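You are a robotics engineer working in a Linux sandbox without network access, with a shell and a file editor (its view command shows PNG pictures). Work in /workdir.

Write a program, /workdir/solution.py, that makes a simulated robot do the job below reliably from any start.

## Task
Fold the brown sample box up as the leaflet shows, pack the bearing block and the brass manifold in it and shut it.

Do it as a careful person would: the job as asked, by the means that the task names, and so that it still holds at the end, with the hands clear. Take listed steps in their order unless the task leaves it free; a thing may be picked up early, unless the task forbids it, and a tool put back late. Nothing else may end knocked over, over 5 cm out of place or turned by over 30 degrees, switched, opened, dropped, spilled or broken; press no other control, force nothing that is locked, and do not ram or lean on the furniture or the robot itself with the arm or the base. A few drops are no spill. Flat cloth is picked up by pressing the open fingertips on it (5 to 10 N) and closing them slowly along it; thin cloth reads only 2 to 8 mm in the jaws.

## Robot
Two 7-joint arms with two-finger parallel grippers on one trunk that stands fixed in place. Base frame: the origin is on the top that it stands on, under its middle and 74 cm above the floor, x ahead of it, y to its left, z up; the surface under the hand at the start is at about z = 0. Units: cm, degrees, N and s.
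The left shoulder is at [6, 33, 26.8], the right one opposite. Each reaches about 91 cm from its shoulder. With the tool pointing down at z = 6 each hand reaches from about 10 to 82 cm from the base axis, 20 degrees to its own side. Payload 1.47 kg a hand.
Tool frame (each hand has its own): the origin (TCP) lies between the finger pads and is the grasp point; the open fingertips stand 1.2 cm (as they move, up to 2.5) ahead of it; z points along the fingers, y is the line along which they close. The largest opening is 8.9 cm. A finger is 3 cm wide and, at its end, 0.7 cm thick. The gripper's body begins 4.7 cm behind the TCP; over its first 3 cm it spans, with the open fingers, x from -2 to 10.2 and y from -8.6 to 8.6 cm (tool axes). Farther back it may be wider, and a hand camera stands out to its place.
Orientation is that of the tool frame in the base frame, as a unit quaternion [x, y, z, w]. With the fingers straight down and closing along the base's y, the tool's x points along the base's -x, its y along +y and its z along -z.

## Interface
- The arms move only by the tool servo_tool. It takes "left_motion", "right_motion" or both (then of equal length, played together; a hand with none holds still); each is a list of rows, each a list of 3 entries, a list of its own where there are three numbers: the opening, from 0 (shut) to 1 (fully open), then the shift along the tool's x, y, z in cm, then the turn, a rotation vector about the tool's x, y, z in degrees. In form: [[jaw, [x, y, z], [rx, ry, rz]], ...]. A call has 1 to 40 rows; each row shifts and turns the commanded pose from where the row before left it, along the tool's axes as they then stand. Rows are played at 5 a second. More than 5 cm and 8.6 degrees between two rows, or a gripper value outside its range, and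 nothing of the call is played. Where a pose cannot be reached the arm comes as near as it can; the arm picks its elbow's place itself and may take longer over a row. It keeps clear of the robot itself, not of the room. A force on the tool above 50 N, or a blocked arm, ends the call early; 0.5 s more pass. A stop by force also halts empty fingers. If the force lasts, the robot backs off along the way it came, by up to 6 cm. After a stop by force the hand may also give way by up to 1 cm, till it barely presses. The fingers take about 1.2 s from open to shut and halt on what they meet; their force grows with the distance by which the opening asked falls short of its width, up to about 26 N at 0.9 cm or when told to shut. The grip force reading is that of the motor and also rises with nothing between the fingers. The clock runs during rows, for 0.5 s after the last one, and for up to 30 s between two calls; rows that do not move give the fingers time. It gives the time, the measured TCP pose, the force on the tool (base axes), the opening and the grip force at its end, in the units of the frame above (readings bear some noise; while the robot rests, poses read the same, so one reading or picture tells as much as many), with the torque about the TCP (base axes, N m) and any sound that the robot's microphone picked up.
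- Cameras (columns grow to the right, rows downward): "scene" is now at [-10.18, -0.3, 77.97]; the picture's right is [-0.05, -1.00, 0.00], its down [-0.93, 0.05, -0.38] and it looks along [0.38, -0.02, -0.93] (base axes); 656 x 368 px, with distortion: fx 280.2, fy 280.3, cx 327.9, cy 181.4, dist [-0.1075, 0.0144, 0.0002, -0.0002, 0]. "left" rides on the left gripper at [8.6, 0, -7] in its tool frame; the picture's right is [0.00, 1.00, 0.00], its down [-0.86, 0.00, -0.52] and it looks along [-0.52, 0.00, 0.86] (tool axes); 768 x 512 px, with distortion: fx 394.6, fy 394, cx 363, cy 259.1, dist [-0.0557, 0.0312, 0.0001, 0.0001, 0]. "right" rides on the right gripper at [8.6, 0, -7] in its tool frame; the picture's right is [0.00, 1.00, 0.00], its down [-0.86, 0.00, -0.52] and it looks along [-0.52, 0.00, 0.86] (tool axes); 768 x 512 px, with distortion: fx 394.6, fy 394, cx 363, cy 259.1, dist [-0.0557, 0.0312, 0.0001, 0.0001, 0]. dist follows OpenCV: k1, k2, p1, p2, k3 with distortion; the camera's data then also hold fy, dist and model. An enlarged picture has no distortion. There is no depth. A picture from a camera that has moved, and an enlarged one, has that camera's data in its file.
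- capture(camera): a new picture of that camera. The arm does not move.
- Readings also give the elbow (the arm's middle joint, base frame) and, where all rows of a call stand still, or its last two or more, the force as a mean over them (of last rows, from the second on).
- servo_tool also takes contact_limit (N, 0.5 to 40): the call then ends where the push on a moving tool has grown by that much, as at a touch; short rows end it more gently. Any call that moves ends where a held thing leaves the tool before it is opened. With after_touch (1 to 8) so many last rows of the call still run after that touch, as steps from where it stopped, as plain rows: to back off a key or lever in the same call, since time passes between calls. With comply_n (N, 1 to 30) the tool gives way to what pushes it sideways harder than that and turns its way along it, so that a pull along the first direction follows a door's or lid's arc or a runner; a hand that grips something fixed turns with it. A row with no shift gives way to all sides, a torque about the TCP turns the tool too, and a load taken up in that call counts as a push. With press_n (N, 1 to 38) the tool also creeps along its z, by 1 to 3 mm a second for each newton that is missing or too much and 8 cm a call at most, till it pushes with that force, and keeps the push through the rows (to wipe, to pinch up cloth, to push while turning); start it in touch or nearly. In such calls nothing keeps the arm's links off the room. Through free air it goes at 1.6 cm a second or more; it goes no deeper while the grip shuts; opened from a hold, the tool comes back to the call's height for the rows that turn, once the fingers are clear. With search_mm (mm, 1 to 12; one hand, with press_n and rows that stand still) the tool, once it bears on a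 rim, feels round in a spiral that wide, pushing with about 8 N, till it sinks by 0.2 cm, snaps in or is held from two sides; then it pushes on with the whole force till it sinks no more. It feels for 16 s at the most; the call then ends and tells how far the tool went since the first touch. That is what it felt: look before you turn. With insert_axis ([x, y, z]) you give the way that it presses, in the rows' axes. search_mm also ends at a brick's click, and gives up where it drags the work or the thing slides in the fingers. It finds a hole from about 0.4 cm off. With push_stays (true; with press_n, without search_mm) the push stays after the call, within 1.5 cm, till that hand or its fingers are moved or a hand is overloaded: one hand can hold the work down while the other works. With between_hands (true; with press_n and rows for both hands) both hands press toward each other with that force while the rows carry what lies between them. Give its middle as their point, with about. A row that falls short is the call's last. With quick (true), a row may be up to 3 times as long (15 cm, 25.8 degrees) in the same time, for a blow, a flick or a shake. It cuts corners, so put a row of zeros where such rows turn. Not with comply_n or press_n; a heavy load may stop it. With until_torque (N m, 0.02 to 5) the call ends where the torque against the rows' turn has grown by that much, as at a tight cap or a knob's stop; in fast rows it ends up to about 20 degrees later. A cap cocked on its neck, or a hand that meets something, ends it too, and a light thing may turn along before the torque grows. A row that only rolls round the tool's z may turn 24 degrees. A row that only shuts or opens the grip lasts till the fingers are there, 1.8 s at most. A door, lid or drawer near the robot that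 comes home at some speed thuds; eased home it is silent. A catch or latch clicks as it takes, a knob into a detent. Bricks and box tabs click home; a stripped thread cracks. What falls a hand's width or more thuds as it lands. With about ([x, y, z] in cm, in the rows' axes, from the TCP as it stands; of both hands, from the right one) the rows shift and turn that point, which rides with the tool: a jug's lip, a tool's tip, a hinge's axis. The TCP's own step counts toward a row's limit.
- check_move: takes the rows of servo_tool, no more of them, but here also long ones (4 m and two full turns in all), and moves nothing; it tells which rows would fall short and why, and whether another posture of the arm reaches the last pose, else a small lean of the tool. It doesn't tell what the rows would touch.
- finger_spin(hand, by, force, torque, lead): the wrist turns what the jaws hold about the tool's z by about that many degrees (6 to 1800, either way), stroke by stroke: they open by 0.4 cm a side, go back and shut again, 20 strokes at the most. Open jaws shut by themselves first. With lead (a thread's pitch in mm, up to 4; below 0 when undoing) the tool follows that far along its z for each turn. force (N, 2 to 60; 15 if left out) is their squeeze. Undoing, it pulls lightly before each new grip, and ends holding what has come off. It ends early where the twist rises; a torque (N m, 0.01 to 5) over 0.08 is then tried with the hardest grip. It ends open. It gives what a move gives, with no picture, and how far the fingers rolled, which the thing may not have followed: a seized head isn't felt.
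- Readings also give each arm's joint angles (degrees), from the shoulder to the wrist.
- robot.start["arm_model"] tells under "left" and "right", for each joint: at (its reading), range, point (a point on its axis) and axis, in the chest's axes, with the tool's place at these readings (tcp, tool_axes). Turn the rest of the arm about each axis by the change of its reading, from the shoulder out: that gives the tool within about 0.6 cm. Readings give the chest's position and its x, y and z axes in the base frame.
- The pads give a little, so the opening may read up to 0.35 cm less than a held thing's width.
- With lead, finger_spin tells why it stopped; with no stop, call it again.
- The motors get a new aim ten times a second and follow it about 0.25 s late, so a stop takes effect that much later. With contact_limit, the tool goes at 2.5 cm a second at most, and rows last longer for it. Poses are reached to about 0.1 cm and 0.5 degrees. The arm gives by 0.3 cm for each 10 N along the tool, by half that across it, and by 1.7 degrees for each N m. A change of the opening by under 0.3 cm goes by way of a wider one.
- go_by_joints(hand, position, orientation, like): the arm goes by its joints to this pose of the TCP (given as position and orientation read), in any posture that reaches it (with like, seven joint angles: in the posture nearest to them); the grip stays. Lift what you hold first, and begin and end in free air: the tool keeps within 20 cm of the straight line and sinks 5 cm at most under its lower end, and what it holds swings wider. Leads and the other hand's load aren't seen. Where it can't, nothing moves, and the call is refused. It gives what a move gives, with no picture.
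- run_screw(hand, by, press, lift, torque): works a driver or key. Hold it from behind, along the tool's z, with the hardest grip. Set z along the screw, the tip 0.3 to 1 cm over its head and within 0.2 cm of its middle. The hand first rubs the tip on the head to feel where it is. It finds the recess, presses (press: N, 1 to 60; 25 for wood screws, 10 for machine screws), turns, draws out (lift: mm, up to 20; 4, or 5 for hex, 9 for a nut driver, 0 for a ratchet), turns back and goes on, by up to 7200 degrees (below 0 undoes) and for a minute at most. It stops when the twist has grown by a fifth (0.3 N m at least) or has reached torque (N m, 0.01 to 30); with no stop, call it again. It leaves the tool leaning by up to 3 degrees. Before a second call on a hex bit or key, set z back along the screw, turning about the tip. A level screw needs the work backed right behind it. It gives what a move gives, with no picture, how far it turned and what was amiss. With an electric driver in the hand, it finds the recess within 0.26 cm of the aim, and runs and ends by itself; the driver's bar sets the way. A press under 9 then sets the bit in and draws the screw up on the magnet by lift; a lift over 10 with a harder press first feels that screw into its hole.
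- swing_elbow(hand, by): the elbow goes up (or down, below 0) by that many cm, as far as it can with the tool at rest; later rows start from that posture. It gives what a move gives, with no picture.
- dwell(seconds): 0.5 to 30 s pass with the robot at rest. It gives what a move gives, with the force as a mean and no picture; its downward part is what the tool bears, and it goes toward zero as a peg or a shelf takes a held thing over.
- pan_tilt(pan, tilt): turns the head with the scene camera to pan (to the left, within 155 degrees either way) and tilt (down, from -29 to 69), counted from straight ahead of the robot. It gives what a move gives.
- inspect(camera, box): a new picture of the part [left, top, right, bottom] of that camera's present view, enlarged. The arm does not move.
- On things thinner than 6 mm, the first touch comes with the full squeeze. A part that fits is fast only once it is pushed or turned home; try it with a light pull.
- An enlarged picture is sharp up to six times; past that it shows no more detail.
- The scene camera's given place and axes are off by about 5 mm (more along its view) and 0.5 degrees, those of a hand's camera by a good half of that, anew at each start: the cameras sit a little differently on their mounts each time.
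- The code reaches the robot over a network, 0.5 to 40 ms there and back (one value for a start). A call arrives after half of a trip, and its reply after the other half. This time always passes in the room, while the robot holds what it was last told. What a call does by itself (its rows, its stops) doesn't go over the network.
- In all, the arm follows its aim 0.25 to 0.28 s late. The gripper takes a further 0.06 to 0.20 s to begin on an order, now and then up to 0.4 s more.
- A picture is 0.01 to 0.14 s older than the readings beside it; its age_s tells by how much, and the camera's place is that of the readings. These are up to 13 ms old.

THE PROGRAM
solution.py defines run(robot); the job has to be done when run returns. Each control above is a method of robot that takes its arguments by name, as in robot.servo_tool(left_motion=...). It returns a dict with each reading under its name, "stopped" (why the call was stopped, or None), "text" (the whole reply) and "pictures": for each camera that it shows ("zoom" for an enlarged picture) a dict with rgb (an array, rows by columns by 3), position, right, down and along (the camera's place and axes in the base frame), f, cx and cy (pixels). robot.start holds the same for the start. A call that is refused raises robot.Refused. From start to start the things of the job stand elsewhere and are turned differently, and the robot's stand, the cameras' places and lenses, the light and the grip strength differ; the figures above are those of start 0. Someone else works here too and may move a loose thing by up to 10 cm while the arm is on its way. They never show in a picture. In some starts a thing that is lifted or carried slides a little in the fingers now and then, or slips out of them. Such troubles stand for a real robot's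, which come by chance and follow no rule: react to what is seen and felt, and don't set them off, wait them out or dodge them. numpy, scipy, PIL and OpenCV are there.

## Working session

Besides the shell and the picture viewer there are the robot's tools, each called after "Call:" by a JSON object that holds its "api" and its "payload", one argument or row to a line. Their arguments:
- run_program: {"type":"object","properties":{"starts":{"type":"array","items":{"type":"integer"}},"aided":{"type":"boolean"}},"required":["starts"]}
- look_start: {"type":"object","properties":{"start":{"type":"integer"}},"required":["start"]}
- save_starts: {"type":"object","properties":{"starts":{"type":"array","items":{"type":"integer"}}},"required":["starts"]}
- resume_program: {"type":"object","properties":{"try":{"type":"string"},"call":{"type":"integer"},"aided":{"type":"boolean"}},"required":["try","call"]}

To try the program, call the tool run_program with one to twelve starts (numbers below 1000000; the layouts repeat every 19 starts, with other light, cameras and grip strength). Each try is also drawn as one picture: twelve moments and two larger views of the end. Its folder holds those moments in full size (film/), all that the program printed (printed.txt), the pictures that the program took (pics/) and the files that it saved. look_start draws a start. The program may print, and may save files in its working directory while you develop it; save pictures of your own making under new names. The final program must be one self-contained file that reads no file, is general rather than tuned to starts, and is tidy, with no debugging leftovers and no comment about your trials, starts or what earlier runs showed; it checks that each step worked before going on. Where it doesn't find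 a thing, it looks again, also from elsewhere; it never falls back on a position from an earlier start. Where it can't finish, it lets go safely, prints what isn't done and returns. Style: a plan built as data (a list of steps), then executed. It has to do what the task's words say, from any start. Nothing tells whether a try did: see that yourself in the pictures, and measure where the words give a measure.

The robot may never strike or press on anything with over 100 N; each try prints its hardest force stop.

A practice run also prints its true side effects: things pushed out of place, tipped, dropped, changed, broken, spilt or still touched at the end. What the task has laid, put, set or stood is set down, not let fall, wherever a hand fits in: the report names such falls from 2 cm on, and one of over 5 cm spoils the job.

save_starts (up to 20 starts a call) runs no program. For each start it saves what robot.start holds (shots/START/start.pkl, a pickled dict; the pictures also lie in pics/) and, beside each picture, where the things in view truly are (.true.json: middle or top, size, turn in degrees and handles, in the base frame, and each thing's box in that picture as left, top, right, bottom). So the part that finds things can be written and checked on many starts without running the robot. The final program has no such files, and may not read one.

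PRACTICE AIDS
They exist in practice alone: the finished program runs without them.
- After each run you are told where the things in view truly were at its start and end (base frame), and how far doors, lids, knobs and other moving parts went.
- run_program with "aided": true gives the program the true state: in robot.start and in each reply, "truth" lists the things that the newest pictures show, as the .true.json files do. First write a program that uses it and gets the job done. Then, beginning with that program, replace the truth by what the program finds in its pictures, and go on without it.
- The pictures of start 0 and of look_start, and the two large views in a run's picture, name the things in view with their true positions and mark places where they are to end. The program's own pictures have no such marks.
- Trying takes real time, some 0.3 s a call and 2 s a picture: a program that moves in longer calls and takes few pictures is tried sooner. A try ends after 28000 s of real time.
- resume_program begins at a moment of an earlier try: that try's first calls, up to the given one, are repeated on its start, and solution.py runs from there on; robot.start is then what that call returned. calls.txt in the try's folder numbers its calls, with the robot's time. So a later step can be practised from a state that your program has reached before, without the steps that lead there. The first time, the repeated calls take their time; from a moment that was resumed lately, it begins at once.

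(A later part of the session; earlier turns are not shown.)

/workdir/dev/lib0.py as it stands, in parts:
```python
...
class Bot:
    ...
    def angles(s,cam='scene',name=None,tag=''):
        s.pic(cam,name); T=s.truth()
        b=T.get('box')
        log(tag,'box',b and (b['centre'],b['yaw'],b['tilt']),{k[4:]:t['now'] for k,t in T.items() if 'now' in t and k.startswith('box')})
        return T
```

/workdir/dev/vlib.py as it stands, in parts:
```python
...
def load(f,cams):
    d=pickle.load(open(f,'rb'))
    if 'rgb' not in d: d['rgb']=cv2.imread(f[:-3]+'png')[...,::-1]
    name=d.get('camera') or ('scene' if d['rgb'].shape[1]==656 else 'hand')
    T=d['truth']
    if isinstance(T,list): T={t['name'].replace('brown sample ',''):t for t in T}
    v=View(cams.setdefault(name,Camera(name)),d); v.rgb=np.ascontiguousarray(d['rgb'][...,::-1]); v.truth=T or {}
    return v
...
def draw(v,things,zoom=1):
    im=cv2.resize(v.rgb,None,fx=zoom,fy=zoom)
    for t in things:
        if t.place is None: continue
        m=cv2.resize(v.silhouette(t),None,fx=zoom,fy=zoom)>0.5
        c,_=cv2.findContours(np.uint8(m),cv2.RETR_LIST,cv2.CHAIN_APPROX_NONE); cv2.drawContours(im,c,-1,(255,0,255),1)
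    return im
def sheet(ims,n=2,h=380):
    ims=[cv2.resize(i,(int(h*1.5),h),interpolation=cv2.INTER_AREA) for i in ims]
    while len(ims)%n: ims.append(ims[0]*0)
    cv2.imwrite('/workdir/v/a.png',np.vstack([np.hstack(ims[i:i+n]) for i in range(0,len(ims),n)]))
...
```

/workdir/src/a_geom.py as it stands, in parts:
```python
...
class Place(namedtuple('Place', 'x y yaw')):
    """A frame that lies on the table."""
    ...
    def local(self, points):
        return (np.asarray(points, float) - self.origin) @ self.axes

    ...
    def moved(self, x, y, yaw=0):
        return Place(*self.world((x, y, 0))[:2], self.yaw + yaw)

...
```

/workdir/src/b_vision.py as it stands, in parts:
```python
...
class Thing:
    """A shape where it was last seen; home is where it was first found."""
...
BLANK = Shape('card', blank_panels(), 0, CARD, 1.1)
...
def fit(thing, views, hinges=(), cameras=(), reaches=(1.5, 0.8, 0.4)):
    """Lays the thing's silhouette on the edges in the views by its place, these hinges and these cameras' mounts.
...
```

```bash
cd /workdir; for d in runs/0{2,3,4}?_start13 runs/05[0234]_start13; do echo $d calls $(wc -l < $d/calls.txt) pk $(ls $d/*.pkl 2>/dev/null| wc -l) $(sed -n '/^def run/,$p' $d/solution.py | sed -n '2,3p' | tr '\n' ' ' | cut -c1-150); done
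```

```text
runs/020_start13 calls 34 pk 7 b=Bot(robot); h='right'; b.setbox((15.6,-2.5),7); b.show(h) p,R=b.cmd[h]; b.cmd[h]=(np.r_[p[:2],2.35],R)
runs/021_start13 calls 49 pk 8 b=Bot(robot); h='right'; rise(b,h,30) T=b.angles('scene',update=True)
runs/022_start13 calls 79 pk 15 b=Bot(robot); h='right'; b.angles('right',update=True) hold(b,'left',(0,5),down(0,18,90)); b.angles('right',update=True)
runs/023_start13 calls 113 pk 13 b=Bot(robot); h='right'; b.angles('right',update=True) R=b.B.T@b.cmd[h][1]; b.move(h,[b.W([5,-5,9],R),b.W([-13,-3,9],down(-90,6,180))])
runs/024_start13 calls 149 pk 14 b=Bot(robot); h='right'; b.angles('right',update=True) upright(b,h,1,-4,-90); upright(b,h,-1,-4,-90)
runs/025_start13 calls 144 pk 8 b=Bot(robot); h='right'; b.angles('right',update=True) b.move(h,[b.W([3,-17,10],down(-90)),b.W([5,-17,5],down(-90,15,0))])
runs/026_start13 calls 180 pk 25 b=Bot(robot); h='right'; b.angles('right',update=True); b.show('left') b.move(h,[b.W([-5,-14,10],down(-45)),b.W([0,-19,6],down(0,6,-90))])
runs/027_start13 calls 168 pk 20 b=Bot(robot); h='right'; b.angles('right',update=True) p,R=b.cmd['left']; b.move('left',[(p-[0,0,0.3],R)],rest=3); b.show('left')
runs/028_start13 calls 169 pk 18 b=Bot(robot); h='right'; b.angles('right',update=True) chain(b,h,(0,-8.15),-90,10.7,90,top=110)
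runs/029_start13 calls 116 pk 28 b=Bot(robot); b.angles('right',update=True); h='left' hold(b,'right',(0,-5),down(-90,15,-90)); b.angles('right',update=True)
runs/030_start13 calls 132 pk 29 b=Bot(robot); b.angles('right',update=True); h='left' hold(b,'right',(0,-5),down(0,18,-90)); b.angles('right',update=True)
runs/031_start13 calls 96 pk 7 b=Bot(robot); h='left'; b.angles(h,update=True) R=down(80); lean_on(b,'right',15)
runs/032_start13 calls 109 pk 23 b=Bot(robot); b.angles('right',update=True); h='left' hold(b,'right',(0,-5),down(0,18,-90)); b.angles('right',update=True)
runs/033_start13 calls 98 pk 19 b=Bot(robot); b.angles('right',update=True); h='left' hold(b,'right',(0,-5),down(0,18,-90)); b.angles('right',update=True)
runs/034_start13 calls 86 pk 3 b=Bot(robot); h='left'; b.angles(h,update=True); R=down(80) ear(b,h,-1,1,84,80); b.angles(h,update=True)
runs/035_start13 calls 136 pk 22 b=Bot(robot); h='left'; b.angles(h,update=True); R=down(80) ear(b,h,-1,1,84,15,lean=5); b.angles(h,update=True)
runs/036_start13 calls 185 pk 21 b=Bot(robot); h='right'; b.angles(h,update=True); lean_on(b,'left',30) b.move(h,[b.W([0,-19,12],down(0,6,-90))])
runs/037_start13 calls 189 pk 17 b=Bot(robot); h='right'; b.angles(h,update=True) roll2(b,h)
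runs/038_start13 calls 201 pk 22 b=Bot(robot); h='right'; b.angles(h,update=True) roll2(b,h)
runs/039_start13 calls 216 pk 26 b=Bot(robot); h='right'; b.angles(h,update=True) b.move(h,[b.W([0,-18,12],down(0))])
runs/040_start13 calls 219 pk 17 b=Bot(robot); h='right'; b.angles(h,update=True) roll4(b,h)
runs/041_start13 calls 229 pk 5 b=Bot(robot); h='right'; b.angles(h,update=True); log(list(robot.start.keys())) R=down(0)
runs/042_start13 calls 283 pk 13 b=Bot(robot); h='right'; b.angles(h,update=True) R=down(0); b.move(h,[(*b.W([0,-7.8,8],R),3/OPEN),b.W([0,-7.8,3],R)]); b.grip(h,0)
runs/043_start13 calls pk 4 b=Bot(robot); h='left'; b.angles(h,update=True) b.move(h,[b.W([-12,32,14],down(90,6,180))]); lean_on(b,'right',30)
runs/044_start13 calls 319 pk 11 b=Bot(robot); h='left'; b.angles(h,update=True) b.move(h,[b.W([-12,32,14],down(90,6,180))]); lean_on(b,'right',30)
runs/045_start13 calls 369 pk 18 b=Bot(robot); h='left'; b.angles(h,update=True) def U(ph,lam,lap=2.0):
runs/046_start13 calls 411 pk 22 b=Bot(robot); h='left'; b.angles(h+' scene',update=True) R=down(0,30,-90); low=np.array([0,-7.85,5.85+0.33]); g='right'
runs/047_start13 calls 411 pk 3 b=Bot(robot); h='left'; b.angles(h,update=True); b.setbox((27.2,-33.6),1) for k in range(5):
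runs/048_start13 calls 326 pk 11 b=Bot(robot); h='left'; b.angles(h,update=True) R=down(0,6,90); pin=padpt(R,hv(-90),4); I=lambda a:b.W([0,28.9+3.4*cosd(a)-0.15*sind(a),0.15+3
runs/049_start13 calls 354 pk 14 b=Bot(robot); h='left'; g='right'; b.angles(h,update=True) def H(lam,d):
runs/050_start13 calls 246 pk 8 b=Bot(robot); g='right'; h='left'; b.angles(g,update=True) R=down(0); b.move(g,[(*b.W([0,-7.8,8],R),3/OPEN),b.W([0,-7.8,3],R)]); b.grip(g,0)
runs/052_start13 calls 315 pk 21 b=Bot(robot); g='right'; h='left'; b.angles(g,update=True) unhold(b,h,[0,14,14]); b.move(h,[b.W([4,40,20],down(45))])
runs/053_start13 calls 336 pk 6 b=Bot(robot); g='right'; h='left'; lidframe(b,g+' scene') b.goto(g,*swing(b,31,12)); b.move(g,[(*swing(b,31,7),3/OPEN),swing(b,31)]); b.grip(g
runs/054_start13 calls 401 pk 40 b=Bot(robot); g='right'; h='left'; inside(b,'scene'); x=1.0 b.move(g,[edge(b,x,(-9.5,3),-45,1),edge(b,x,(-9.5,4.8),-45,1),edge(b,x,(-8.35,4.8)bash: runs/043_start13/calls.txt: No such file or directory
```

```bash
cd /workdir; for n in 033 035 036 039 040 041 052; do d=runs/${n}_start13; echo "=== $n"; sed -n '/^def run/,$p' $d/solution.py | cut -c1-220; cut -c1-170 $d/log.txt | grep -v 'touch\|push \[' | head -60; done
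```

```text
=== 033
def run(robot):
    b=Bot(robot); b.angles('right',update=True); h='left'
    hold(b,'right',(0,-5),down(0,18,-90)); b.angles('right',update=True)
    wall(b,h,(8.65,-0.5),0,5.25,90,top=144.5,secs=6,side=2)
    R=b.B.T@b.cmd[h][1]; b.move(h,[b.W([5,6,9],R),b.W([-13,3,9],down(90,6,180))]); lean_on(b,'right',30); b.angles(h,update=True)
    wall(b,h,(-8.65,-0.5),180,5.25,-90,top=144.5,secs=6,side=-2,go=False)
    R=down(80); lean_on(b,'right',15)
    b.move(h,[(*b.W([-12,9,10],R),0)]); b.angles(h,update=True)
    ear(b,h,-1,1,84,80,go=False,top=150); b.angles(h,update=True)
    ear(b,h,1,1,84,80,go=False,top=150); b.angles('scene')
    b.move(h,[b.W([0,14,14],R)])
    unhold(b,'right',[0,-14,14]); h='right'
    hold(b,'left',(0,5),down(0,18,90),N=15); b.angles('right',update=True)
    R=down(-90); b.goto(h,*b.W([-8,-12,20],R))
    ear(b,h,-1,-1,82,-90,go=False,top=150); b.angles(h,update=True)
    ear(b,h,1,-1,82,-90,go=False,top=150)
    upright(b,h,1,-4,-90); upright(b,h,-1,-4,-90); b.angles('scene')
  [1]  ([26.8, -2.8, 0.2], 4.0, 0) 
hold 5 r t 60.5 tip [ 0.07 -5.02  0.28] err [0.46 0.46 1.12] 0.9 F [-0.6   0.04 29.  ] w 0.0 
  [2]  ([26.8, -2.8, 0.2], 4.0, 0) lbe=0.4
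   lift [3.46 4.13] 6.519044563560921
  [3] lifted ([26.7, -2.8, 0.2], 4.0, 0) rs=47.9
  [4] released ([26.7, -2.8, 0.2], 4.0, 0) rs=20.1
90 l t 76.5 tip [7.18 1.5  4.1 ] err [0.33 0.01 0.17] 0.5 F [3.06 0.69 1.7 ] w 4.09 
top 2 144.0 l t 82.1 tip [3.78 1.4  2.37] err [ 0.48 -0.09  0.74] 1.1 F [ 4.05  2.02 11.7 ] w 4.18 
  [5] top ([26.7, -2.8, 0.2], 4.0, 0) rs=143.9 rfe=-20.2 rbe=-20.1
  [6] rest ([26.7, -2.8, 0.2], 4.0, 0) rs=86.1 rbe=-11.3 rfe=-11.4
hold 1 r t 95.4 tip [ 0.09 -5.04  0.29] err [0.47 0.48 1.12] 1.0 F [ 0.86  0.84 29.2 ] w 0.0 
  [7]  ([26.7, -2.8, 0.2], 4.0, 0) 
   lift [3.51 3.92] 10.02378641219734
  [8] lifted ([26.9, -2.8, 0.2], 4.0, 0) ls=45
  [9] released ([26.9, -2.8, 0.2], 4.0, 0) ls=18.4
90 l t 108.4 tip [-7.    1.52  3.8 ] err [-0.16  0.02 -0.13] 0.1 F [-3.22 -2.98 -0.9 ] w 4.11 
top 1 144.7 l t 112.7 tip [-3.69  1.5   2.39] err [-0.15 -0.01  0.25] 0.8 F [-5.46  3.59 12.  ] w 4.18 
  [10] top ([26.9, -2.8, 0.2], 4.0, 0) ls=144.1 lfe=-20.5 lbe=-20.5
  [11] rest ([26.9, -2.8, 0.2], 4.0, 0) ls=85.5 lbe=-10.5 lfe=-10.5
hold 3 r t 126.9 tip [ 0.02 -5.05  0.32] err [0.33 0.37 0.55] 0.6 F [ 0.96  0.84 14.8 ] w 0.0 
  [12]  ([26.9, -2.8, 0.2], 4.0, 0) 
ear40 l t 131.8 tip [-7.75 12.54  0.7 ] err [-0.12  0.15 -0.  ] 0.4 F [-6.26  3.65  4.3 ] w 0.0 
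  [13]  ([27.3, -3.0, 0.2], 1.0, 0) lbe=14.7 bw=-0.9 ls=99.9 l=0.7
ear l t 136.0 tip [-5.08  6.6   0.78] err [-0.1   1.45 -0.72] 1.1 F [-6.13 32.81 10.4 ] w 0.0 
  [14] top ([29.1, -7.4, 0.4], -4.0, 2) lbe=37.6 ls=100.9 bw=-6.7 fw=2.3 l=5
  [15] rest ([29.3, -7.2, 0.2], -6.0, 0) ls=85.7 lbe=20 fw=0.7 bw=0 l=-0
  [16]  ([29.3, -7.2, 0.2], -6.0, 0) 
ear40 l t 149.7 tip [ 8.19 12.68  0.75] err [0.46 0.21 0.05] 0.4 F [ 5.51  2.09 -0.2 ] w 0.0 
  [17]  ([28.9, -7.0, 0.2], -5.0, 0) rbe=15.6 bw=-0.9 rs=99.4 l=0.7
   >> stopped in row 7 (right hand): the force on the tool passed its limit at 50 N (the readings are from after the stop); the commanded pose is now the measured one
ABORT l t 151.5 tip [ 6.3  11.72  1.45] err [0. 0. 0.] 0.0 F [-0.21  0.08  0.4 ] w 0.0 [ -2  16  44 138 -23  32 135]
  [19]  ([28.6, -7.2, 0.2], -4.0, 0) rbe=50.8 bw=0 rs=87.3 l=-0
=== 035
def run(robot):
    b=Bot(robot); h='left'; b.angles(h,update=True); R=down(80)
    ear(b,h,-1,1,84,15,lean=5); b.angles(h,update=True)
    ear(b,h,1,1,84,70,lean=20); b.angles('scene')
    b.move(h,[b.W([0,14,14],R)])
    unhold(b,'right',[0,-14,14]); h='right'
    hold(b,'left',(0,5),down(0,18,90),N=15); b.angles('right',update=True)
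    ear(b,h,-1,-1,82,-15,lean=5); b.angles(h,update=True)
    ear(b,h,1,-1,82,-70,lean=20)
    upright(b,h,1,-4,-90); upright(b,h,-1,-4,-90); b.angles('scene')
  [1]  ([26.9, -2.8, 0.2], 4.0, 0) lbe=-10.5 rs=86.1 rfe=-11.3 lfe=-10.5 ls=85.5 rbe=-11.3
ear40 l t 133.6 tip [-7.58 12.1   0.88] err [-0.11  0.14 -0.02] 0.4 F [-4.11  1.49  3.8 ] w 0.0 
  [2]  ([26.9, -2.8, 0.2], 4.0, 0) lbe=32.7 bw=-0.8 ls=94.6 l=0.6
ear l t 137.7 tip [-5.25  5.37  1.56] err [-0.    0.08 -0.04] 0.1 F [ 0.95  0.64 -0.2 ] w 0.0 
  [3] top ([27.3, -3.2, 0.2], 1.0, 0) lbe=154 fw=1 ls=80.9 bw=0.2 l=-0.3
  [4] rest ([27.3, -3.2, 0.2], 1.0, 0) lbe=90.3 ls=80
  [5]  ([27.3, -3.2, 0.2], 1.0, 0) 
ear40 l t 152.1 tip [ 7.59 12.13  0.92] err [0.   0.08 0.02] 0.3 F [1.3  0.08 0.1 ] w 0.0 
  [6]  ([27.2, -3.1, 0.2], 1.0, 0) rbe=35.9
ear l t 156.2 tip [5.69 5.06 1.6 ] err [-0.06  0.06  0.  ] 0.5 F [-0.79  0.71  0.4 ] w 0.0 
  [7] top ([27.2, -3.1, 0.2], 1.0, 0) rbe=151.3 rs=81.7
  [8] rest ([27.2, -3.1, 0.2], 1.0, 0) rbe=88.5 rs=80.8
  [9]  ([27.2, -3.1, 0.2], 1.0, 0) 
hold 3 l t 177.8 tip [0.11 4.95 0.29] err [ 0.22 -0.21  0.54] 0.7 F [-1.29  0.52 13.9 ] w 0.0 
  [10]  ([27.1, -3.4, 0.2], 1.0, 0) fw=0.4
ear40 r t 183.8 tip [ -7.48 -11.9    0.9 ] err [-0.02  0.06 -0.  ] 0.2 F [ 0.58 -1.31  0.2 ] w 0.01 
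  [11]  ([27.1, -3.4, 0.2], 1.0, 0) lfe=40.2 ls=91.9
ear r t 187.9 tip [-5.3  -5.16  1.61] err [-0.05  0.12  0.01] 0.2 F [ 1.09 -0.62  0.2 ] w 0.01 
  [12] top ([27.1, -3.4, 0.2], 1.0, 0) lfe=149.2 ls=82
  [13] rest ([27.1, -3.4, 0.2], 1.0, 0) lfe=87.5 ls=81.3
  [14]  ([27.1, -3.4, 0.2], 1.0, 0) 
ear40 r t 200.9 tip [  7.65 -11.99   0.9 ] err [ 0.06  0.04 -0.  ] 0.4 F [ 0.79 -0.71  0.3 ] w 0.01 
  [15]  ([27.1, -3.4, 0.2], 1.0, 0) rfe=36.7 rs=84.8
ear r t 205.1 tip [ 5.79 -4.91  1.56] err [ 0.03  0.07 -0.04] 0.2 F [-0.7  -0.19  0.6 ] w 0.01 
  [16] top ([27.1, -3.4, 0.2], 1.0, 0) rfe=151.3 rs=81.2
  [17] rest ([27.1, -3.4, 0.2], 1.0, 0) rfe=88.7 rs=80.7
  [18] upright ([27.1, -3.4, 0.2], 1.0, 0) rs=91.9
  [19] rest ([27.1, -3.4, 0.2], 1.0, 0) rs=86.8
  [20] upright ([27.1, -3.4, 0.2], 1.0, 0) ls=91.9
  [21] rest ([27.1, -3.4, 0.2], 1.0, 0) ls=86.2
  [22]  ([27.1, -3.4, 0.2], 1.0, 0) 
=== 036
def run(robot):
    b=Bot(robot); h='right'; b.angles(h,update=True); lean_on(b,'left',30)
    b.move(h,[b.W([0,-19,12],down(0,6,-90))])
    stroke(b,h,(0,-14.05),-90,5.55,90,N=12,top=45)
    chain(b,h,(0,-8.15),-90,10.7,90,top=102)
    roll2(b,h)
  [1]  ([27.1, -3.4, 0.2], 1.0, 0) rbe=88.4 lbe=90.2 ls=86.2 rs=86.8 lfe=87.4 rfe=88.7 fw=0.4
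hold 3 l t 225.8 tip [0.38 5.12 0.28] err [ 0.16 -0.22  1.03] 0.6 F [ 0.42  1.39 28.6 ] w 0.01 
   lift [3.84 3.87] [-2.77 -9.65  5.2 ]
  [2] lifted ([27.1, -3.3, 0.1], 1.0, 0) iw=24.8 wt=19 fw=-0.1
  [3] released ([27.1, -3.3, 0.1], 1.0, 0) iw=7.6 wt=4.7
at r t 240.0 tip [ -0.02 -17.18   0.35] err [-0.01 -0.38 -0.02] 1.0 F [ -1.21 -12.18   4.1 ] w 4.35 
30 r t 242.3 tip [ -0.03 -15.42   4.52] err [-0.02 -0.12  0.  ] 0.6 F [-1.98 -4.67  1.  ] w 4.16 
  [4]  ([27.1, -3.3, 0.1], 1.0, 0) iw=23.2 wt=18.6 fw=8.6
60 r t 244.7 tip [ -0.03 -11.32   8.52] err [-0.01  0.06  0.07] 0.4 F [-0.35 -2.99  1.4 ] w 4.11 
  [5]  ([27.1, -3.3, 0.1], 1.0, 0) iw=24.5 wt=23.2 fw=37.3
102 r t 247.0 tip [ 0.06 -3.74  9.74] err [0.07 0.06 0.09] 0.3 F [-0.21 -0.7   1.9 ] w 4.05 
  [6]  ([27.1, -3.3, 0.1], 1.0, 0) iw=19.1 wt=18.4 fw=89.2 lfe=89.5 rfe=89.5
  [7] rest ([27.1, -3.3, 0.1], 1.0, 0) iw=10.5 wt=9 fw=47.6 lfe=87.5 rfe=88.7
  [8] before ([27.1, -3.3, 0.1], 1.0, 0) iw=9 wt=7.4 fw=42.6
(68, 95, 4.4) r t 256.4 tip [  0.05 -14.54   9.18] err [0.05 0.11 0.05] 0.4 F [-0.49  0.61 -0.4 ] w 8.06 
  [9]  ([27.1, -3.3, 0.1], 1.0, 0) iw=12.9 wt=11.8 fw=70.2
(74, 120, 4.4) r t 258.4 tip [  0.07 -11.94   8.95] err [0.08 0.13 0.14] 0.3 F [-0.8   0.21  4.  ] w 8.07 
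  [10]  ([27.1, -3.3, 0.1], 1.0, 0) iw=17.9 wt=16.9 fw=79.6 lfe=88.3
(76, 140, 4.4) r t 260.3 tip [  0.11 -10.42   8.17] err [0.11 0.12 0.28] 0.5 F [-2.19  0.84  4.7 ] w 8.15 
  [11]  ([27.1, -3.3, 0.1], 1.0, 0) iw=23.4 wt=22.3 fw=84.8 lfe=89
(78, 160, 4.4) r t 262.3 tip [ 0.06 -9.31  6.82] err [0.06 0.11 0.24] 0.5 F [-0.61 -0.29  4.2 ] w 8.15 
  [12]  ([27.1, -3.3, 0.1], 1.0, 0) wt=26 iw=24.6 fw=90.5 lfe=90.7 rfe=90.1
(81, 180, 4.4) r t 264.2 tip [ 0.11 -7.92  5.3 ] err [0.11 0.14 0.24] 0.4 F [ 0.29 -0.61  3.7 ] w 8.29 
  [13]  ([27.1, -3.3, 0.1], 1.0, 0) wt=41.3 iw=25.4 rfe=90.9 lfe=91.6
195 r t 266.2 tip [ 0.05 -6.22  5.07] err [0.06 0.21 0.31] 0.3 F [-0.5  -0.19  4.5 ] w 5.16 
  [14]  ([27.1, -3.3, 0.1], 1.0, 0) iw=23 wt=60.2 fw=88.1 lfe=90.2 rfe=89.4
210 r t 268.1 tip [ 0.13 -6.38  4.13] err [0.12 0.12 0.3 ] 0.1 F [ 0.3  -0.11  6.1 ] w 4.69 
  [15]  ([27.1, -3.3, 0.1], 1.0, 0) wt=76.1 iw=23.5 fw=89.6 rfe=92.3 lfe=93.6 rs=87.8 ls=87.4
225 r t 270.0 tip [ 0.12 -6.55  3.52] err [0.12 0.1  0.48] 0.4 F [-1.55 -2.67 11.4 ] w 4.28 
  [16]  ([27.1, -3.3, 0.1], 1.0, 0) wt=97.7 iw=25.6 rfe=91.5 lfe=91.5 rs=90.3 ls=90.3
240 r t 271.3 tip [ 0.14 -6.86  3.11] err [0.14 0.11 0.59] 0.6 F [-0.71 -6.19 17.1 ] w 3.65 
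  [17]  ([27.2, -3.3, 0.1], 1.0, 0) iw=60.4 rfe=90.9 lfe=90.8
252 r t 272.7 tip [ 0.15 -6.89  3.06] err [0.15 0.34 0.77] 0.3 F [-3.43 -1.84 20.1 ] w 3.65 
  [18]  ([27.2, -3.3, 0.1], 1.0, 0) rfe=90 lfe=89.9
pinch r t 275.1 tip [ 0.16 -6.97  3.04] err [0.16 0.81 0.84] 0.7 F [-2.42 10.34 17.5 ] w 3.56 
  [19]  ([27.2, -3.3, 0.1], 1.0, 0) iw=62.1 fw=88.9 rfe=89.6
   >> stopped in row 3 (right hand): the held thing left the tool; the commanded pose is now the measured one
  [21] rest ([26.9, -3.3, 0.2], 1.0, 0) iw=39 wt=67.5 fw=46.4 rfe=88.6 lfe=87.5 rs=86.8 ls=86.2
=== 039
def run(robot):
    b=Bot(robot); h='right'; b.angles(h,update=True)
    b.move(h,[b.W([0,-18,12],down(0))])
    p,R=b.cmd['left']; b.move('left',[(p+[0,0,1.6],R)],0.4); b.sync('left'); hold(b,'left',(0,5.5),down(0,28,90),N=20,go=False); b.angles(h,update=True)
    roll3(b,h)
  [1]  ([27.1, -3.3, 0.1], 1.0, 0) iw=10.5 wt=9 rbe=88.4 lbe=90.2 fw=47.6 rs=86.7 lfe=87.5 rfe=88.7 ls=86.1
hold 4 l t 263.4 tip [0.1  5.4  0.32] err [ 0.27 -0.4   0.78] 1.1 F [-0.49  0.81 19.7 ] w 0.0 
  [2]  ([27.0, -3.2, 0.1], 1.0, 0) iw=9.9 wt=8.4 fw=45.6
  [3] before ([27.0, -3.2, 0.1], 1.0, 0) 
(68, 95, 4.4) r t 266.5 tip [  0.03 -10.82  10.39] err [ 0.04 -0.05  0.  ] 0.4 F [-0.32 -1.09 -0.3 ] w 0.01 
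  [4]  ([27.0, -3.2, 0.1], 1.0, 0) iw=12.6 wt=11.3 fw=68.9
(74, 120, 4.4) r t 268.5 tip [ 0.05 -8.13 10.22] err [0.04 0.05 0.15] 0.2 F [-1.69  0.43  4.5 ] w 0.01 
  [5]  ([27.0, -3.2, 0.1], 1.0, 0) iw=18.6 wt=17.4 fw=78 lfe=88.1
(77, 140, 4.3) r t 270.4 tip [ 0.   -6.62  9.08] err [ 0.   -0.04  0.01] 0.4 F [-0.14 -2.1   0.3 ] w 0.01 
  [6]  ([27.0, -3.2, 0.1], 1.0, 0) iw=18.1 wt=17.8 fw=90.5 lfe=90.3 rfe=90.1
(80, 160, 4.1) r t 272.4 tip [ 0.09 -5.41  7.85] err [0.08 0.07 0.2 ] 0.2 F [-1.4  -0.08  4.2 ] w 0.01 
  [7]  ([27.0, -3.2, 0.1], 1.0, 0) iw=25.3 wt=34.7 rfe=90.6 lfe=91.2
(84, 180, 4.0) r t 274.4 tip [ 0.07 -4.16  6.19] err [ 0.06 -0.04  0.07] 0.4 F [-1.32 -1.08  2.8 ] w 0.01 
  [8]  ([27.0, -3.2, 0.1], 1.0, 0) wt=62 rfe=93 lfe=93.6
(88, 200, 4.0) r t 276.3 tip [ 0.07 -3.17  4.59] err [0.07 0.03 0.06] 0.3 F [-0.31 -0.29  3.7 ] w 0.01 
  [9]  ([27.0, -3.2, 0.1], 1.0, 0) iw=28 wt=80.5 rfe=94.3 lfe=94.6 rs=88.2 ls=88.1
(89, 220, 4.2) r t 278.3 tip [ 0.11 -3.51  3.18] err [0.11 0.09 0.11] 0.2 F [1.53 1.77 3.4 ] w 0.01 
  [10]  ([27.0, -3.2, 0.1], 1.0, 0) iw=28.9 wt=97.1 rfe=92.5 lfe=92.5 rs=90.4 ls=90.4
(89, 240, 4.3) r t 280.2 tip [ 0.08 -4.49  2.2 ] err [0.08 0.14 0.2 ] 0.2 F [0.36 3.59 4.1 ] w 0.01 
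  [11]  ([27.0, -3.2, 0.1], 1.0, 0) iw=52.8 wt=98 rfe=91.2 lfe=91
  [12] rest ([27.0, -3.2, 0.1], 1.0, 0) iw=27.9 wt=56.5 rs=86.8 ls=86.2 fw=51.9 rfe=88.6 lfe=87.5
  [13] round ([27.0, -3.2, 0.1], 1.0, 0) iw=41.6 wt=76.7 fw=49.3 rfe=87.5 rs=90.4 ls=90.4
wall r t 289.6 tip [ 0.04 -5.03  2.71] err [ 0.03 -0.02 -0.03] 0.2 F [ 0.27 -1.9   1.9 ] w 6.89 
  [14]  ([27.0, -3.2, 0.1], 1.0, 0) iw=37.7 wt=75.3 fw=90.5 rfe=93.6 lfe=93.6 rs=87.8 ls=87.8
200 r t 291.0 tip [ 0.03 -5.54  2.87] err [ 0.02 -0.02 -0.02] 0.3 F [ 0.58 -1.21  0.4 ] w 5.95 
  [15]  ([27.0, -3.2, 0.1], 1.0, 0) iw=31 wt=55.2 fw=88 rfe=89.4 lfe=89.4 rs=86.9 ls=86.6
210 r t 292.3 tip [ 0.02 -5.67  2.74] err [0.01 0.06 0.49] 0.9 F [-3.55 -2.84 15.  ] w 5.89 
  [16]  ([27.0, -3.2, 0.1], 1.0, 0) iw=37.8 wt=51.3 fw=87.3
220 r t 293.7 tip [ 0.04 -5.91  2.05] err [0.03 0.07 0.42] 0.9 F [-1.57 -4.07 13.5 ] w 6.0 
  [17]  ([27.0, -3.2, 0.1], 1.0, 0) iw=44.1 wt=54.6 fw=84.9 rfe=89 lfe=89
230 r t 295.1 tip [ 0.07 -6.35  1.36] err [ 0.06 -0.06  0.25] 0.9 F [-1.39 -5.28 11.6 ] w 6.0 
  [18]  ([27.0, -3.2, 0.1], 1.0, 0) iw=47.4 fw=80 wt=62.5 lfe=88.4
240 r t 296.4 tip [ 0.04 -6.32  1.03] err [0.03 0.32 0.35] 0.6 F [-0.84  3.52  8.2 ] w 5.84 
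  [19]  ([27.0, -3.2, 0.1], 1.0, 0) iw=55.1 wt=58.6 rfe=88.6
250 r t 297.8 tip [ 0.09 -6.48  0.97] err [0.08 0.55 0.34] 0.5 F [-0.91 10.82  5.4 ] w 5.79 
  [20]  ([27.0, -3.4, 0.2], 1.0, 0) iw=56.9 wt=57.7
260 r t 299.7 tip [ 0.07 -7.1   1.11] err [0.05 0.36 0.06] 0.5 F [-0.15  8.7  -0.4 ] w 5.68 
  [21]  ([27.0, -3.8, 0.2], 1.0, 0) iw=61.3 fw=78.4 wt=53.7 ls=87
268 r t 301.1 tip [ 0.02 -7.39  1.59] err [0.   0.43 0.05] 0.4 F [ 1.19 10.98  0.  ] w 5.67 
  [22]  ([27.0, -4.0, 0.4], 1.0, 2) iw=64.3 fw=76.4 wt=50.7 bw=1.6 rfe=88.1
pinch r t 302.6 tip [ 0.01 -7.41  1.67] err [-0.01  0.39  0.03] 0.4 F [0.27 9.9  0.2 ] w 5.67 
  [23]  ([27.0, -4.0, 0.4], 1.0, 2) iw=65.4 fw=75.9 wt=49.8 rs=87.3
press r t 304.4 tip [ 0.03 -7.52  0.9 ] err [0.02 0.28 0.06] 0.4 F [-0.98  6.62 -0.8 ] w 5.75 
  [24]  ([27.0, -4.0, 0.2], 1.0, 0) iw=74.6 fw=76.8 wt=42.9 bw=0.1 ls=87.5
   >> stopped in row 3 (left hand): the force on the tool passed its limit at 50 N (the readings are from after the stop); the commanded pose is now the measured one
ABORT r t 308.9 tip [-0.   -7.75 10.15] err [0. 0. 0.] 0.0 F [-0.62 -0.89 -0.7 ] w 5.22 [106 -46 -60 155 -46  60  81]
  [26]  ([27.0, -3.7, 2.9], 1.0, 19) iw=62.7 wt=28.9 fw=49.8 bw=17.2 rbe=87.8 lbe=89.6 rfe=84.8 lfe=84.1 rs=86.7 ls=86.1 l=1.4
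=== 040
def run(robot):
    b=Bot(robot); h='right'; b.angles(h,update=True)
    roll4(b,h)
  [1]  ([27.0, -3.2, 0.1], 1.0, 0) rbe=88.3 lbe=90.1 iw=27.9 wt=56.5 rs=86.8 ls=86.2 fw=51.9 rfe=88.6 lfe=87.5
  [2] round ([27.0, -3.2, 0.1], 1.0, 0) fw=40.7
wall r t 289.8 tip [-0.06 -4.85  4.47] err [-0.05  0.01 -0.05] 0.2 F [-0.64 -2.09 -2.2 ] w 7.08 
  [3]  ([27.0, -3.2, 0.1], 1.0, 0) wt=56 fw=88.4 lfe=89.9 rfe=89.4
squeeze r t 291.4 tip [-0.   -5.64  4.69] err [-0.   -0.04 -0.07] 0.5 F [-0.89 -5.09  0.4 ] w 6.03 
  [4]  ([27.0, -3.2, 0.1], 1.0, 0) iw=38.2 wt=50.4 fw=85.8 lfe=89.1
3.7 r t 293.1 tip [-0.01 -5.61  4.3 ] err [-0.    0.05  0.59] 1.1 F [-3.21 -6.14 16.5 ] w 5.98 
  [5]  ([27.0, -3.2, 0.1], 1.0, 0) iw=40.8 wt=52.2
2.7 r t 294.9 tip [ 0.02 -5.74  3.06] err [0.03 0.03 0.36] 0.7 F [-2.49 -5.16 10.2 ] w 5.8 
  [6]  ([27.0, -3.2, 0.1], 1.0, 0) iw=47 wt=61.2 fw=84.3 rfe=89
1.8 r t 296.6 tip [ 0.02 -5.83  2.03] err [0.02 0.23 0.21] 0.4 F [-0.77  1.51  4.  ] w 5.32 
  [7]  ([27.0, -3.2, 0.1], 1.0, 0) iw=59.2 wt=61.7 fw=84.9 ls=86.6
1.0 r t 298.2 tip [ 0.01 -6.28  0.97] err [ 0.01  0.2  -0.07] 0.7 F [ 1.39  4.98 -1.6 ] w 4.35 
  [8]  ([26.9, -3.3, 0.2], 1.0, 0) iw=87.3 fw=86.7 wt=49.7
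0.45 r t 299.8 tip [ 0.   -7.2   0.45] err [ 0.   -0.21 -0.07] 0.8 F [ 0.07 -7.6  -0.3 ] w 2.42 
  [9]  ([26.9, -3.3, 0.2], 1.0, 0) iw=92.6 fw=88.8 wt=71.4 rfe=89.5 lfe=89.5 rs=87.9 ls=87.9
0.45 r t 301.1 tip [-0.03 -7.49  0.41] err [-0.02 -0.13 -0.09] 0.2 F [-0.98 -4.48 -1.2 ] w 1.72 
  [10]  ([26.9, -3.2, 0.1], 1.0, 0) iw=98.1 fw=89.2 wt=73.6
   >> stopped in row 5 (right hand): the held thing left the tool; the commanded pose is now the measured one
1.0 r t 303.3 tip [ 0.01 -7.5   1.08] err [0. 0. 0.] 0.0 F [-0.04 -2.3   1.2 ] w 1.45 
  [11]  ([26.9, -3.1, 0.2], 1.0, 0) iw=101.5 wt=71.8 rs=88.3 ls=88.3
1.6 r t 304.9 tip [-0.01 -7.83  1.56] err [-0.01  0.05 -0.08] 0.7 F [ 0.03  1.5  -3.7 ] w 0.97 
  [12]  ([26.9, -3.2, 0.4], 1.0, 2) iw=109.9 fw=89.9 wt=70.2 bw=1.8
pinch r t 305.6 tip [ 0.   -7.83  1.56] err [ 0.    0.05 -0.08] 0.7 F [ 0.83  1.49 -4.  ] w 0.97 
  [13]  ([26.9, -3.2, 0.4], 1.0, 2) 
press r t 307.4 tip [ 0.03 -7.83  1.07] err [0.03 0.03 0.23] 0.3 F [-1.87 -3.97  7.5 ] w 0.92 
  [14]  ([26.9, -3.2, 0.2], 1.0, 0) iw=108.2 wt=71.9 bw=0
  [15] open ([26.9, -3.2, 0.2], 1.0, 0) iw=103.8 wt=75.2
  [17] rest ([26.9, -3.2, 0.2], 1.0, 0) wt=75.8 iw=103.3
=== 041
def run(robot):
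    b=Bot(robot); h='right'; b.angles(h,update=True); log(list(robot.start.keys()))
    R=down(0)
    for x in (0,):
        b.move(h,[(*b.W([x,-7.7,8],R),0),b.W([x,-7.7,6.2],R)],rest=4)
        for z in (5.7,5.4,5.1):
            b.move(h,[b.W([x,-7.7,z],R)],0.2,rest=3); b.show(h,z); b.angles(h); log({k:v for k,v in b.last.items() if 'sound' in k or 'hear' in k})
        log(b.last['text'])
        b.last=robot.dwell(seconds=6)
        b.move(h,[b.W([x,-7.7,9],R)],1); b.angles(h)

  [1]  ([26.9, -3.2, 0.2], 1.0, 0) rbe=88.2 lbe=90 wt=75.8 rs=88.5 ls=88.5 iw=103.3 fw=89.7 rfe=89.6
['stopped', 'text', 'time', 'left_position', 'left_orientation', 'left_contact_force', 'left_moment', 'left_gripper_width', 'left_grasp_force', 'left_joint angles', 'left
   >> heard: click, click
5.7 r t 315.1 tip [-0.04 -7.67  5.85] err [-0.04  0.04  0.15] 0.2 F [-0.83 -1.59  4.5 ] w 0.01 
  [2]  ([26.9, -3.2, 0.2], 1.0, 0) wt=80.6 iw=98.6 rfe=90
{'heard': 'click, click'}
5.4 r t 316.7 tip [-0.02 -7.61  5.82] err [-0.02  0.1   0.42] 0.2 F [-2.06 -3.26 13.  ] w 0.01 
  [3]  ([26.9, -3.2, 0.2], 1.0, 0) wt=81.2 iw=98 fw=90.5 rfe=90.8
{}
5.1 r t 318.2 tip [-0.02 -7.58  5.77] err [-0.02  0.13  0.67] 0.2 F [-4.78 -4.32 17.2 ] w 0.01 
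  [4]  ([26.9, -3.2, 0.2], 1.0, 0) wt=85 iw=94.2 rs=89 ls=89
{}
time: 318.2
left_position: [27.08, 3.27, 2.6]
left_orientation: [0.968, 0.007, 0.006, 0.251]
left_contact_force: [-0.3, 0.0, 4.5]
left_mean force: [0.0, -0.33, 4.18]
left_moment: [-0.08, 0.02, 0.03]
left_gripper_width: 0.01
left_grasp_force: 17.0
left_joint angles: [55.3, 4.0, 0.5, 154.4, 103.1, 15.5, -43.6]
left_elbow: [10.0, 27.2, 55.33]
right_position: [27.01, -10.77, 8.22]
right_orientation: [1.0, 0.01, 0.0, 0.001]
right_contact_force: [-4.7, -4.4, 17.2]
right_mean force: [-4.01, -5.05, 18.47]
right_moment: [-0.15, 0.1, 0.09]
right_gripper_width: 0.01
right_grasp_force: 15.5
right_joint angles: [112.2, -40.4, -70.7, 157.0, -51.1, 52.0, 83.1]
right_elbow: [17.33, -47.51, 50.21]
right joints allow a turn about the tool's z of: [120.0, -270.0]
chest position: [-0.0, 0.0, 26.79]
chest axes: [[1.0, 0.0, 0.0002], [0.0, 1.0, -0.0001], [-0.0002, 0.0001, 1.0]]
head pan, tilt: [-8.4, 62.7]
  [5]  ([26.9, -3.2, 0.2], 1.0, 0) wt=86.2 iw=93 fw=89.5 rfe=89.6
=== 052
def run(robot):
    b=Bot(robot); g='right'; h='left'; b.angles(g,update=True)
    unhold(b,h,[0,14,14]); b.move(h,[b.W([4,40,20],down(45))])
    R=down(90); b.move(g,[(*b.W([8.65,0,9],R),3/OPEN),b.W([8.65,0,2],R)]); b.grip(g,0)
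    b.move(g,[b.W([8.65,0,2.05],R),b.W([7.9,-13,2.05],R)],2.0); b.grip(g,3/OPEN); b.grip(g,3/OPEN); b.shift(g,[0,0,7]); b.angles(g,update=True)
    b.move(g,[swing(b,0,8),swing(b,0)]); b.grip(g,0); b.show(g,'pinch',True)
    b.move(g,[swing(b,a) for a in np.linspace(0,45,8)],rest=1); b.show(g,45,True); b.angles('scene')
    b.move(g,[swing(b,a) for a in np.linspace(45,88,8)],rest=10); b.show(g,88,True); b.angles('scene')
    b.move(g,[swing(b,a) for a in np.linspace(88,48,7)]); b.grip(g,3/OPEN); b.grip(g,3/OPEN); b.move(g,[swing(b,48,9)]); lidframe(b,g+' scene')
    Rh=down(0,15,-90); b.move(g,[(*b.W([2,19,16],down(45)),0)])
    hold(b,g,(0,19),Rh,go=False); lidframe(b,g)
    b.move(h,[b.W([8,36,14],down(90,6,0))])
    wall(b,h,(8.2,23.5),0,4.45,90,top=153,secs=6,go=False,lap=1.3,upd=lidframe)
    b.move(h,[b.W([6,34,12],down(90)),b.W([-12,34,12],down(90,6,180))]); lean_on(b,g,30)
    wall(b,h,(-8.2,23.5),180,4.45,-90,top=153,secs=6,go=False,lap=1.3,upd=lidframe)
    b.move(h,[b.W([-4,36,12],down(45)),b.W([0,36,9],down(0,6,90))]); lean_on(b,g,30)
    wall(b,h,(0,28.9),90,4.5,-90,top=95,secs=1,go=False,lap=1.3,upd=lidframe)
    b.move(h,[b.W([4,40,18],down(0,6,90))]); unhold(b,g,[2,19,18]); lidframe(b,h+' scene')
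  [1]  ([26.9, -3.2, 0.2], 1.0, 0) rbe=88.2 wt=86.2 lbe=90 iw=93 fw=89.5 rfe=89.6 rs=89.1 ls=89.1
  [2]  ([26.3, -16.1, 0.2], 1.0, 0) 
pinch r t 344.5 tip [8.58 1.48 1.87] err [-0.06 -0.02 -0.13] 0.4 F [-0.71 -0.39 -0.7 ] w 0.34 [  87  -85 -106  157  -81   48  -37]
45 r t 346.8 tip [8.62 4.69 6.17] err [-0.02 -0.08  0.01] 0.4 F [-0.28  1.01  1.4 ] w 0.34 [131 -57 -84 140 -64  77  -4]
  [3]  ([26.2, -13.8, 6.0], 1.0, 44) rs=89.7 rbe=87.6 bw=42.8 lbe=89.4 l=1.6
88 r t 351.9 tip [8.56 9.62 6.78] err [-0.07 -0.14 -0.09] 0.8 F [-0.59  0.71  4.1 ] w 0.34 [101  48 -51 102   3  87 -45]
  [4]  ([26.1, -8.3, 8.4], 1.0, 88) rbe=89.5 bw=88 l=0
  [6]  ([26.3, -14.9, 4.5], 1.0, 32) rbe=87.4 bw=32.6 lbe=89 l=-0.5 rlw=0.5
   lid [25.9  5.2  0.2] [26.3, -14.9, 4.5] 32
hold 3 r t 366.8 tip [-0.04 18.9   0.28] err [0.31 0.39 0.96] 0.6 F [-0.42 -0.89 28.3 ] w 0.0 
  [7]  ([26.3, -14.9, 4.5], 1.0, 32) l=0.1
   lid [25.9  5.2  0.1] [26.3, -14.9, 4.5] 32
   lift [2.92 3.55] 7.851169241531702
  [8] lifted ([26.3, -14.9, 4.5], 1.0, 32) rlw=48.7
  [9]  ([26.3, -14.9, 4.5], 1.0, 32) rlw=20.9
   lid [25.9  5.2  0.1] [26.3, -14.9, 4.5] 32
90 l t 381.5 tip [ 6.5  23.47  3.53] err [ 0.13 -0.02  0.1 ] 0.5 F [ 3.88 -1.07  1.6 ] w 4.08 
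top 1 154.2 l t 385.7 tip [ 3.43 23.49  2.2 ] err [ 0.   -0.    0.14] 0.3 F [1.71 0.57 3.1 ] w 4.02 
  [10] top ([26.3, -14.9, 4.5], 1.0, 32) rlw=155.4
  [11] rest ([26.3, -14.9, 4.5], 1.0, 32) rlw=92.5
hold 1 r t 400.5 tip [-0.06 18.92  0.28] err [0.29 0.48 1.06] 0.9 F [-1.31 -0.78 29.7 ] w 0.0 
   lift [3.04 3.34] 10.09148075850464
  [12] lifted ([26.3, -14.9, 4.5], 1.0, 32) llw=44.9
  [13]  ([26.3, -14.9, 4.5], 1.0, 32) llw=18.5
   lid [26.   5.2  0.1] [26.3, -14.9, 4.5] 32
90 l t 413.2 tip [-6.62 23.44  3.45] err [-0.26 -0.06  0.02] 0.4 F [-4.71 -0.62  1.5 ] w 4.11 
top 1 154.1 l t 418.0 tip [-3.55 23.39  2.15] err [-0.13 -0.1   0.07] 0.3 F [-0.19  0.5   3.4 ] w 3.98 
  [14] top ([26.3, -14.9, 4.5], 1.0, 32) llw=155.5 bw=32.2
  [15] rest ([26.3, -14.9, 4.5], 1.0, 32) llw=92.4
hold 1 r t 432.4 tip [-0.07 18.96  0.25] err [0.35 0.55 1.11] 1.0 F [-0.28  1.01 31.3 ] w 0.0 
   lift [2.92 3.38] 8.700420188504332
  [16] lifted ([26.3, -14.9, 4.5], 1.0, 32) lf=45.2
  [17]  ([26.3, -14.9, 4.5], 1.0, 32) lf=18.7
   lid [26.   5.2  0.1] [26.3, -14.9, 4.5] 32
90 l t 443.9 tip [-0.16 27.15  3.48] err [-0.16  0.09 -0.  ] 0.3 F [1.4  5.98 2.9 ] w 4.03 
top 1 94.8 l t 448.2 tip [-0.17 26.68  3.51] err [-0.17  0.28  0.05] 1.0 F [ 2.02 12.77  2.4 ] w 3.9 
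  [18] top ([26.3, -14.9, 4.5], 1.0, 32) lf=93.3
  [19] rest ([26.3, -14.9, 4.5], 1.0, 32) lf=53
  [21]  ([26.2, -15.3, 4.4], 1.0, 31) l=-0.3 lf=51.6 bw=31.2
   lid [25.8  4.8  0.2] [26.2, -15.3, 4.4] 31
```

```bash
cd /workdir; cat dev/tv2.py | head -40; grep -n "def angles" -A16 dev/lib1.py dev/lib0.py | cut -c1-240; python -c "
import pickle
d=pickle.load(open('runs/052_start13/p07.pkl','rb')); print(d.keys()); 
for t in d['truth']: print({k:v for k,v in t.items() if k in('name','now','centre','yaw','size')})
"; ls runs/052_start13/pics | head
```

```text
exec(open('/workdir/dev/vlib.py').read())
ims=[]
for s in (0,8,10,16):
    cams={}; V=[load('/workdir/runs/055_start%d/p%02d.pkl'%(s,k),cams) for k in range(1,6)]
    T=truth(s); [T.update(v.truth) for v in V]; c=np.array(T['brass manifold']['centre'])
    for v in V[:2]:
        u=v.project(c).astype(int); sl=np.s_[max(0,u[1]-40):u[1]+40,u[0]-40:u[0]+40]
        ims+=[cv2.resize(v.rgb[sl],(200,200)),cv2.resize(np.uint8(127+127*v.scores['pale'][sl])[...,None].repeat(3,2),(200,200))]
    print(s,[(round(float(a),2),np.round(b),w.camera.name) for a,b,w in search(Thing('m',MANIFOLD),V,(-10,70,-65,65),range(0,180,15))])
cv2.imwrite('/workdir/v/a.png',np.vstack([np.hstack(ims[:8]),np.hstack(ims[8:])]))
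dev/lib1.py:89:    def angles(s,cam='scene',tag='',update=False):
dev/lib1.py-90-        T={}
dev/lib1.py-91-        for c in cam.split(): s.k+=1; s.pic(c,'p%02d'%s.k); T.update(s.truth())
dev/lib1.py-92-        b=T.get('box')
dev/lib1.py-93-        if b and update: s.setbox(b['centre'],b['yaw'])
dev/lib1.py-94-        log('  [%d]'%s.k,tag,b and (b['centre'],b['yaw'],b['tilt']),' '.join('%s=%g'%(''.join(w[0] for w in k[4:].split()),t['now']) for k,t in T.items() if 'now' in t and k.startswith('box') and abs(t['now']-s.old.get(k,0))>
dev/lib1.py-95-        s.old.update({k:t['now'] for k,t in T.items() if 'now' in t and abs(t['now']-s.old.get(k,0))>0.35})
dev/lib1.py-96-        return T
--
dev/lib0.py:54:    def angles(s,cam='scene',name=None,tag=''):
dev/lib0.py-55-        s.pic(cam,name); T=s.truth()
dev/lib0.py-56-        b=T.get('box')
dev/lib0.py-57-        log(tag,'box',b and (b['centre'],b['yaw'],b['tilt']),{k[4:]:t['now'] for k,t in T.items() if 'now' in t and k.startswith('box')})
dev/lib0.py-58-        return T
dict_keys(['position', 'right', 'down', 'along', 'f', 'cx', 'cy', 'fy', 'dist', 'model', 'age_s', 'rgb', 'truth'])
{'name': 'brown sample box', 'centre': [26.3, -14.9, 4.5], 'size': [17.3, 16.3, 0.3], 'yaw': 1.0}
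{'name': 'bearing block', 'centre': [56.1, -35.2, 0.9], 'size': [8.4, 4.4, 1.7], 'yaw': -60.0}
{'name': 'brown sample box inside', 'size': [14.6, 12.6], 'yaw': 1.0}
{'name': 'brass manifold', 'centre': [27.0, 45.9, 0.9], 'size': [6.0, 3.2, 1.7], 'yaw': -120.0}
{'name': 'brown sample box lid', 'centre': [25.9, 5.2, 0.1], 'now': 0.1}
{'name': 'brown sample box back wall', 'centre': [26.1, -5.2, 0.1], 'now': 32.3}
{'name': 'brown sample box left back ear', 'centre': [20.4, -6.9, 2.7], 'now': 88.9}
{'name': 'brown sample box right back ear', 'centre': [31.9, -6.6, 2.6], 'now': 87.4}
{'name': 'brown sample box left lid wing', 'centre': [15.6, 5.3, 0.2], 'now': 0.2}
{'name': 'brown sample box right lid wing', 'centre': [36.2, 5.7, 0.2], 'now': 0.5}
{'name': 'brown sample box lid flap', 'centre': [25.7, 15.1, 0.2], 'now': 0.1}
{'name': 'brown sample box left side', 'centre': [17.6, -13.6, 6.9], 'now': 89.0}
{'name': 'brown sample box right side', 'centre': [35.0, -13.2, 6.9], 'now': 89.7}
{'name': 'brown sample box wall top', 'centre': [26.4, -18.6, 13.4], 'now': 86.2}
{'name': 'brown sample box inner wall', 'centre': [26.5, -19.7, 10.9], 'now': 93.0}
{'name': 'brown sample box front wall', 'centre': [26.5, -20.3, 11.2], 'now': 89.5}
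267_right.json
267_right.png
277_right.json
277_right.png
282_scene.json
282_scene.png
284_scene.json
284_scene.png
289_right.json
289_right.png
```

```bash
cd /workdir; cat > dev/tv3.py <<'EOF'
exec(open('/workdir/dev/vlib.py').read())
NAMES={'box right side':'far wall','box left side':'near wall','box right back ear':'far back ear','box left back ear':'near back ear','box right front ear':'far front ear','box left front ear':'near front ear','box front wall':'front','box wall top':'strip','box inner wall':'inner','box back wall':'back','box lid':'lid','box lid flap':'flap','box right lid wing':'far wing','box left lid wing':'near wing'}
rng=np.random.default_rng(0)
cams={}; A={}; place=None; ims=[]
want=set(sys.argv[1:])
for run in ('033','035','036','039','040','041','052','053','054'):
    for f in sorted(glob.glob('/workdir/runs/%s_start13/p*.pkl'%run)):
        k=int(f[-6:-4])
        if (run=='033' and k>12) or (run=='036' and k>7) or (run=='039' and k>12): continue
        d=pickle.load(open(f,'rb'))
        d['camera']='scene' if d['rgb'].shape[1]==656 else 'f%.1f'%d['cx']
        pickle.dump(d,open('/tmp/t.pkl','wb')); v=load('/tmp/t.pkl',cams); T=v.truth
        A.update({NAMES[n]:t['now'] for n,t in T.items() if n in NAMES})
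        B=dict(A)
        if 'box' in T:
            c=T['box']['centre']; yaw=T['box']['yaw']; place=Place(c[0],c[1],yaw)
            if c[2]>2:
                B['bottom']=B.pop('back'); B['back']=0
                if 'box lid' in T: c=T['box lid']['centre']; place=Place(c[0],c[1],yaw).moved(0,-21.1)
        if run+':%d'%k not in want: continue
        t=Thing('box',BLANK,{n:a+(rng.normal()*4 if abs(a)>5 else 0) for n,a in B.items()},place.moved(*rng.normal(size=3)*[0.4,0.4,1.5]))
        hinges=[n for n,a in B.items() if abs(a)>5]
        t0=time.process_time(); s=fit(t,[v],hinges,reaches=(1.2,.7,.4))
        print(run,k,v.camera.name,'share %.2f %.1fs'%(s,time.process_time()-t0),place.local(t.place.origin)[:2],'%.1f'%(t.place.yaw-place.yaw),' '.join('%s%+.0f'%(''.join(w[0] for w in n.split()),t.angles[n]-B[n]) for n in hinges))
        ims.append(draw(v,[t]))
sheet(ims,3,300)
EOF
python dev/tv3.py 033:1 033:2 033:4 033:6 033:7 033:11 033:12 035:5 035:9 035:10 035:22 036:7
```

```text
033 1 f363.0 share 0.82 0.0s [-0.17 -0.17] 0.3 
033 2 f363.0 share 0.00 0.0s [0.12 0.02] 0.6 
033 4 f363.0 share 1.00 0.0s [-0.05  0.73] 0.6 fw+0
033 6 f363.0 share 0.92 0.0s [-0.12  0.77] 0.5 ffe+3 fw+6 fbe-18
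033 7 f363.0 share 0.71 0.0s [-0.45  0.68] 0.4 ffe-2 fw-1 fbe+2
033 11 f363.0 share 0.83 0.1s [-0.7   1.38] 0.4 ffe+6 fw+5 nfe+5 nw+6 fbe-3 nbe+18
033 12 f363.0 share 0.83 0.1s [-0.65  0.91] 0.7 ffe+4 fw+3 nfe+3 nw+1 fbe-8 nbe+4
035 5 f363.0 share 0.94 0.1s [-0.11  0.11] 0.2 ffe-5 fw+6 nfe-3 nw+2 fbe+1 nbe-1
035 9 scene share 0.93 0.1s [1.39 0.6 ] 0.2 ffe+5 fw-6 nfe+4 nw-19 fbe+6 nbe-7
035 10 f363.0 share 0.85 0.1s [ 0.01 -0.27] 0.0 ffe-3 fw-3 nfe-4 nw-3 fbe+7 nbe-6
035 22 scene share 1.00 0.1s [1.19 0.63] 0.5 ffe+5 fw-7 nfe-9 nw+4 fbe+3 nbe+4
036 7 f363.0 share 1.00 0.1s [0.51 0.45] 0.1 s-15 i+17 f-3 ffe+8 fw+1 nfe-3 nw-19 fbe-4 nbe-5
```

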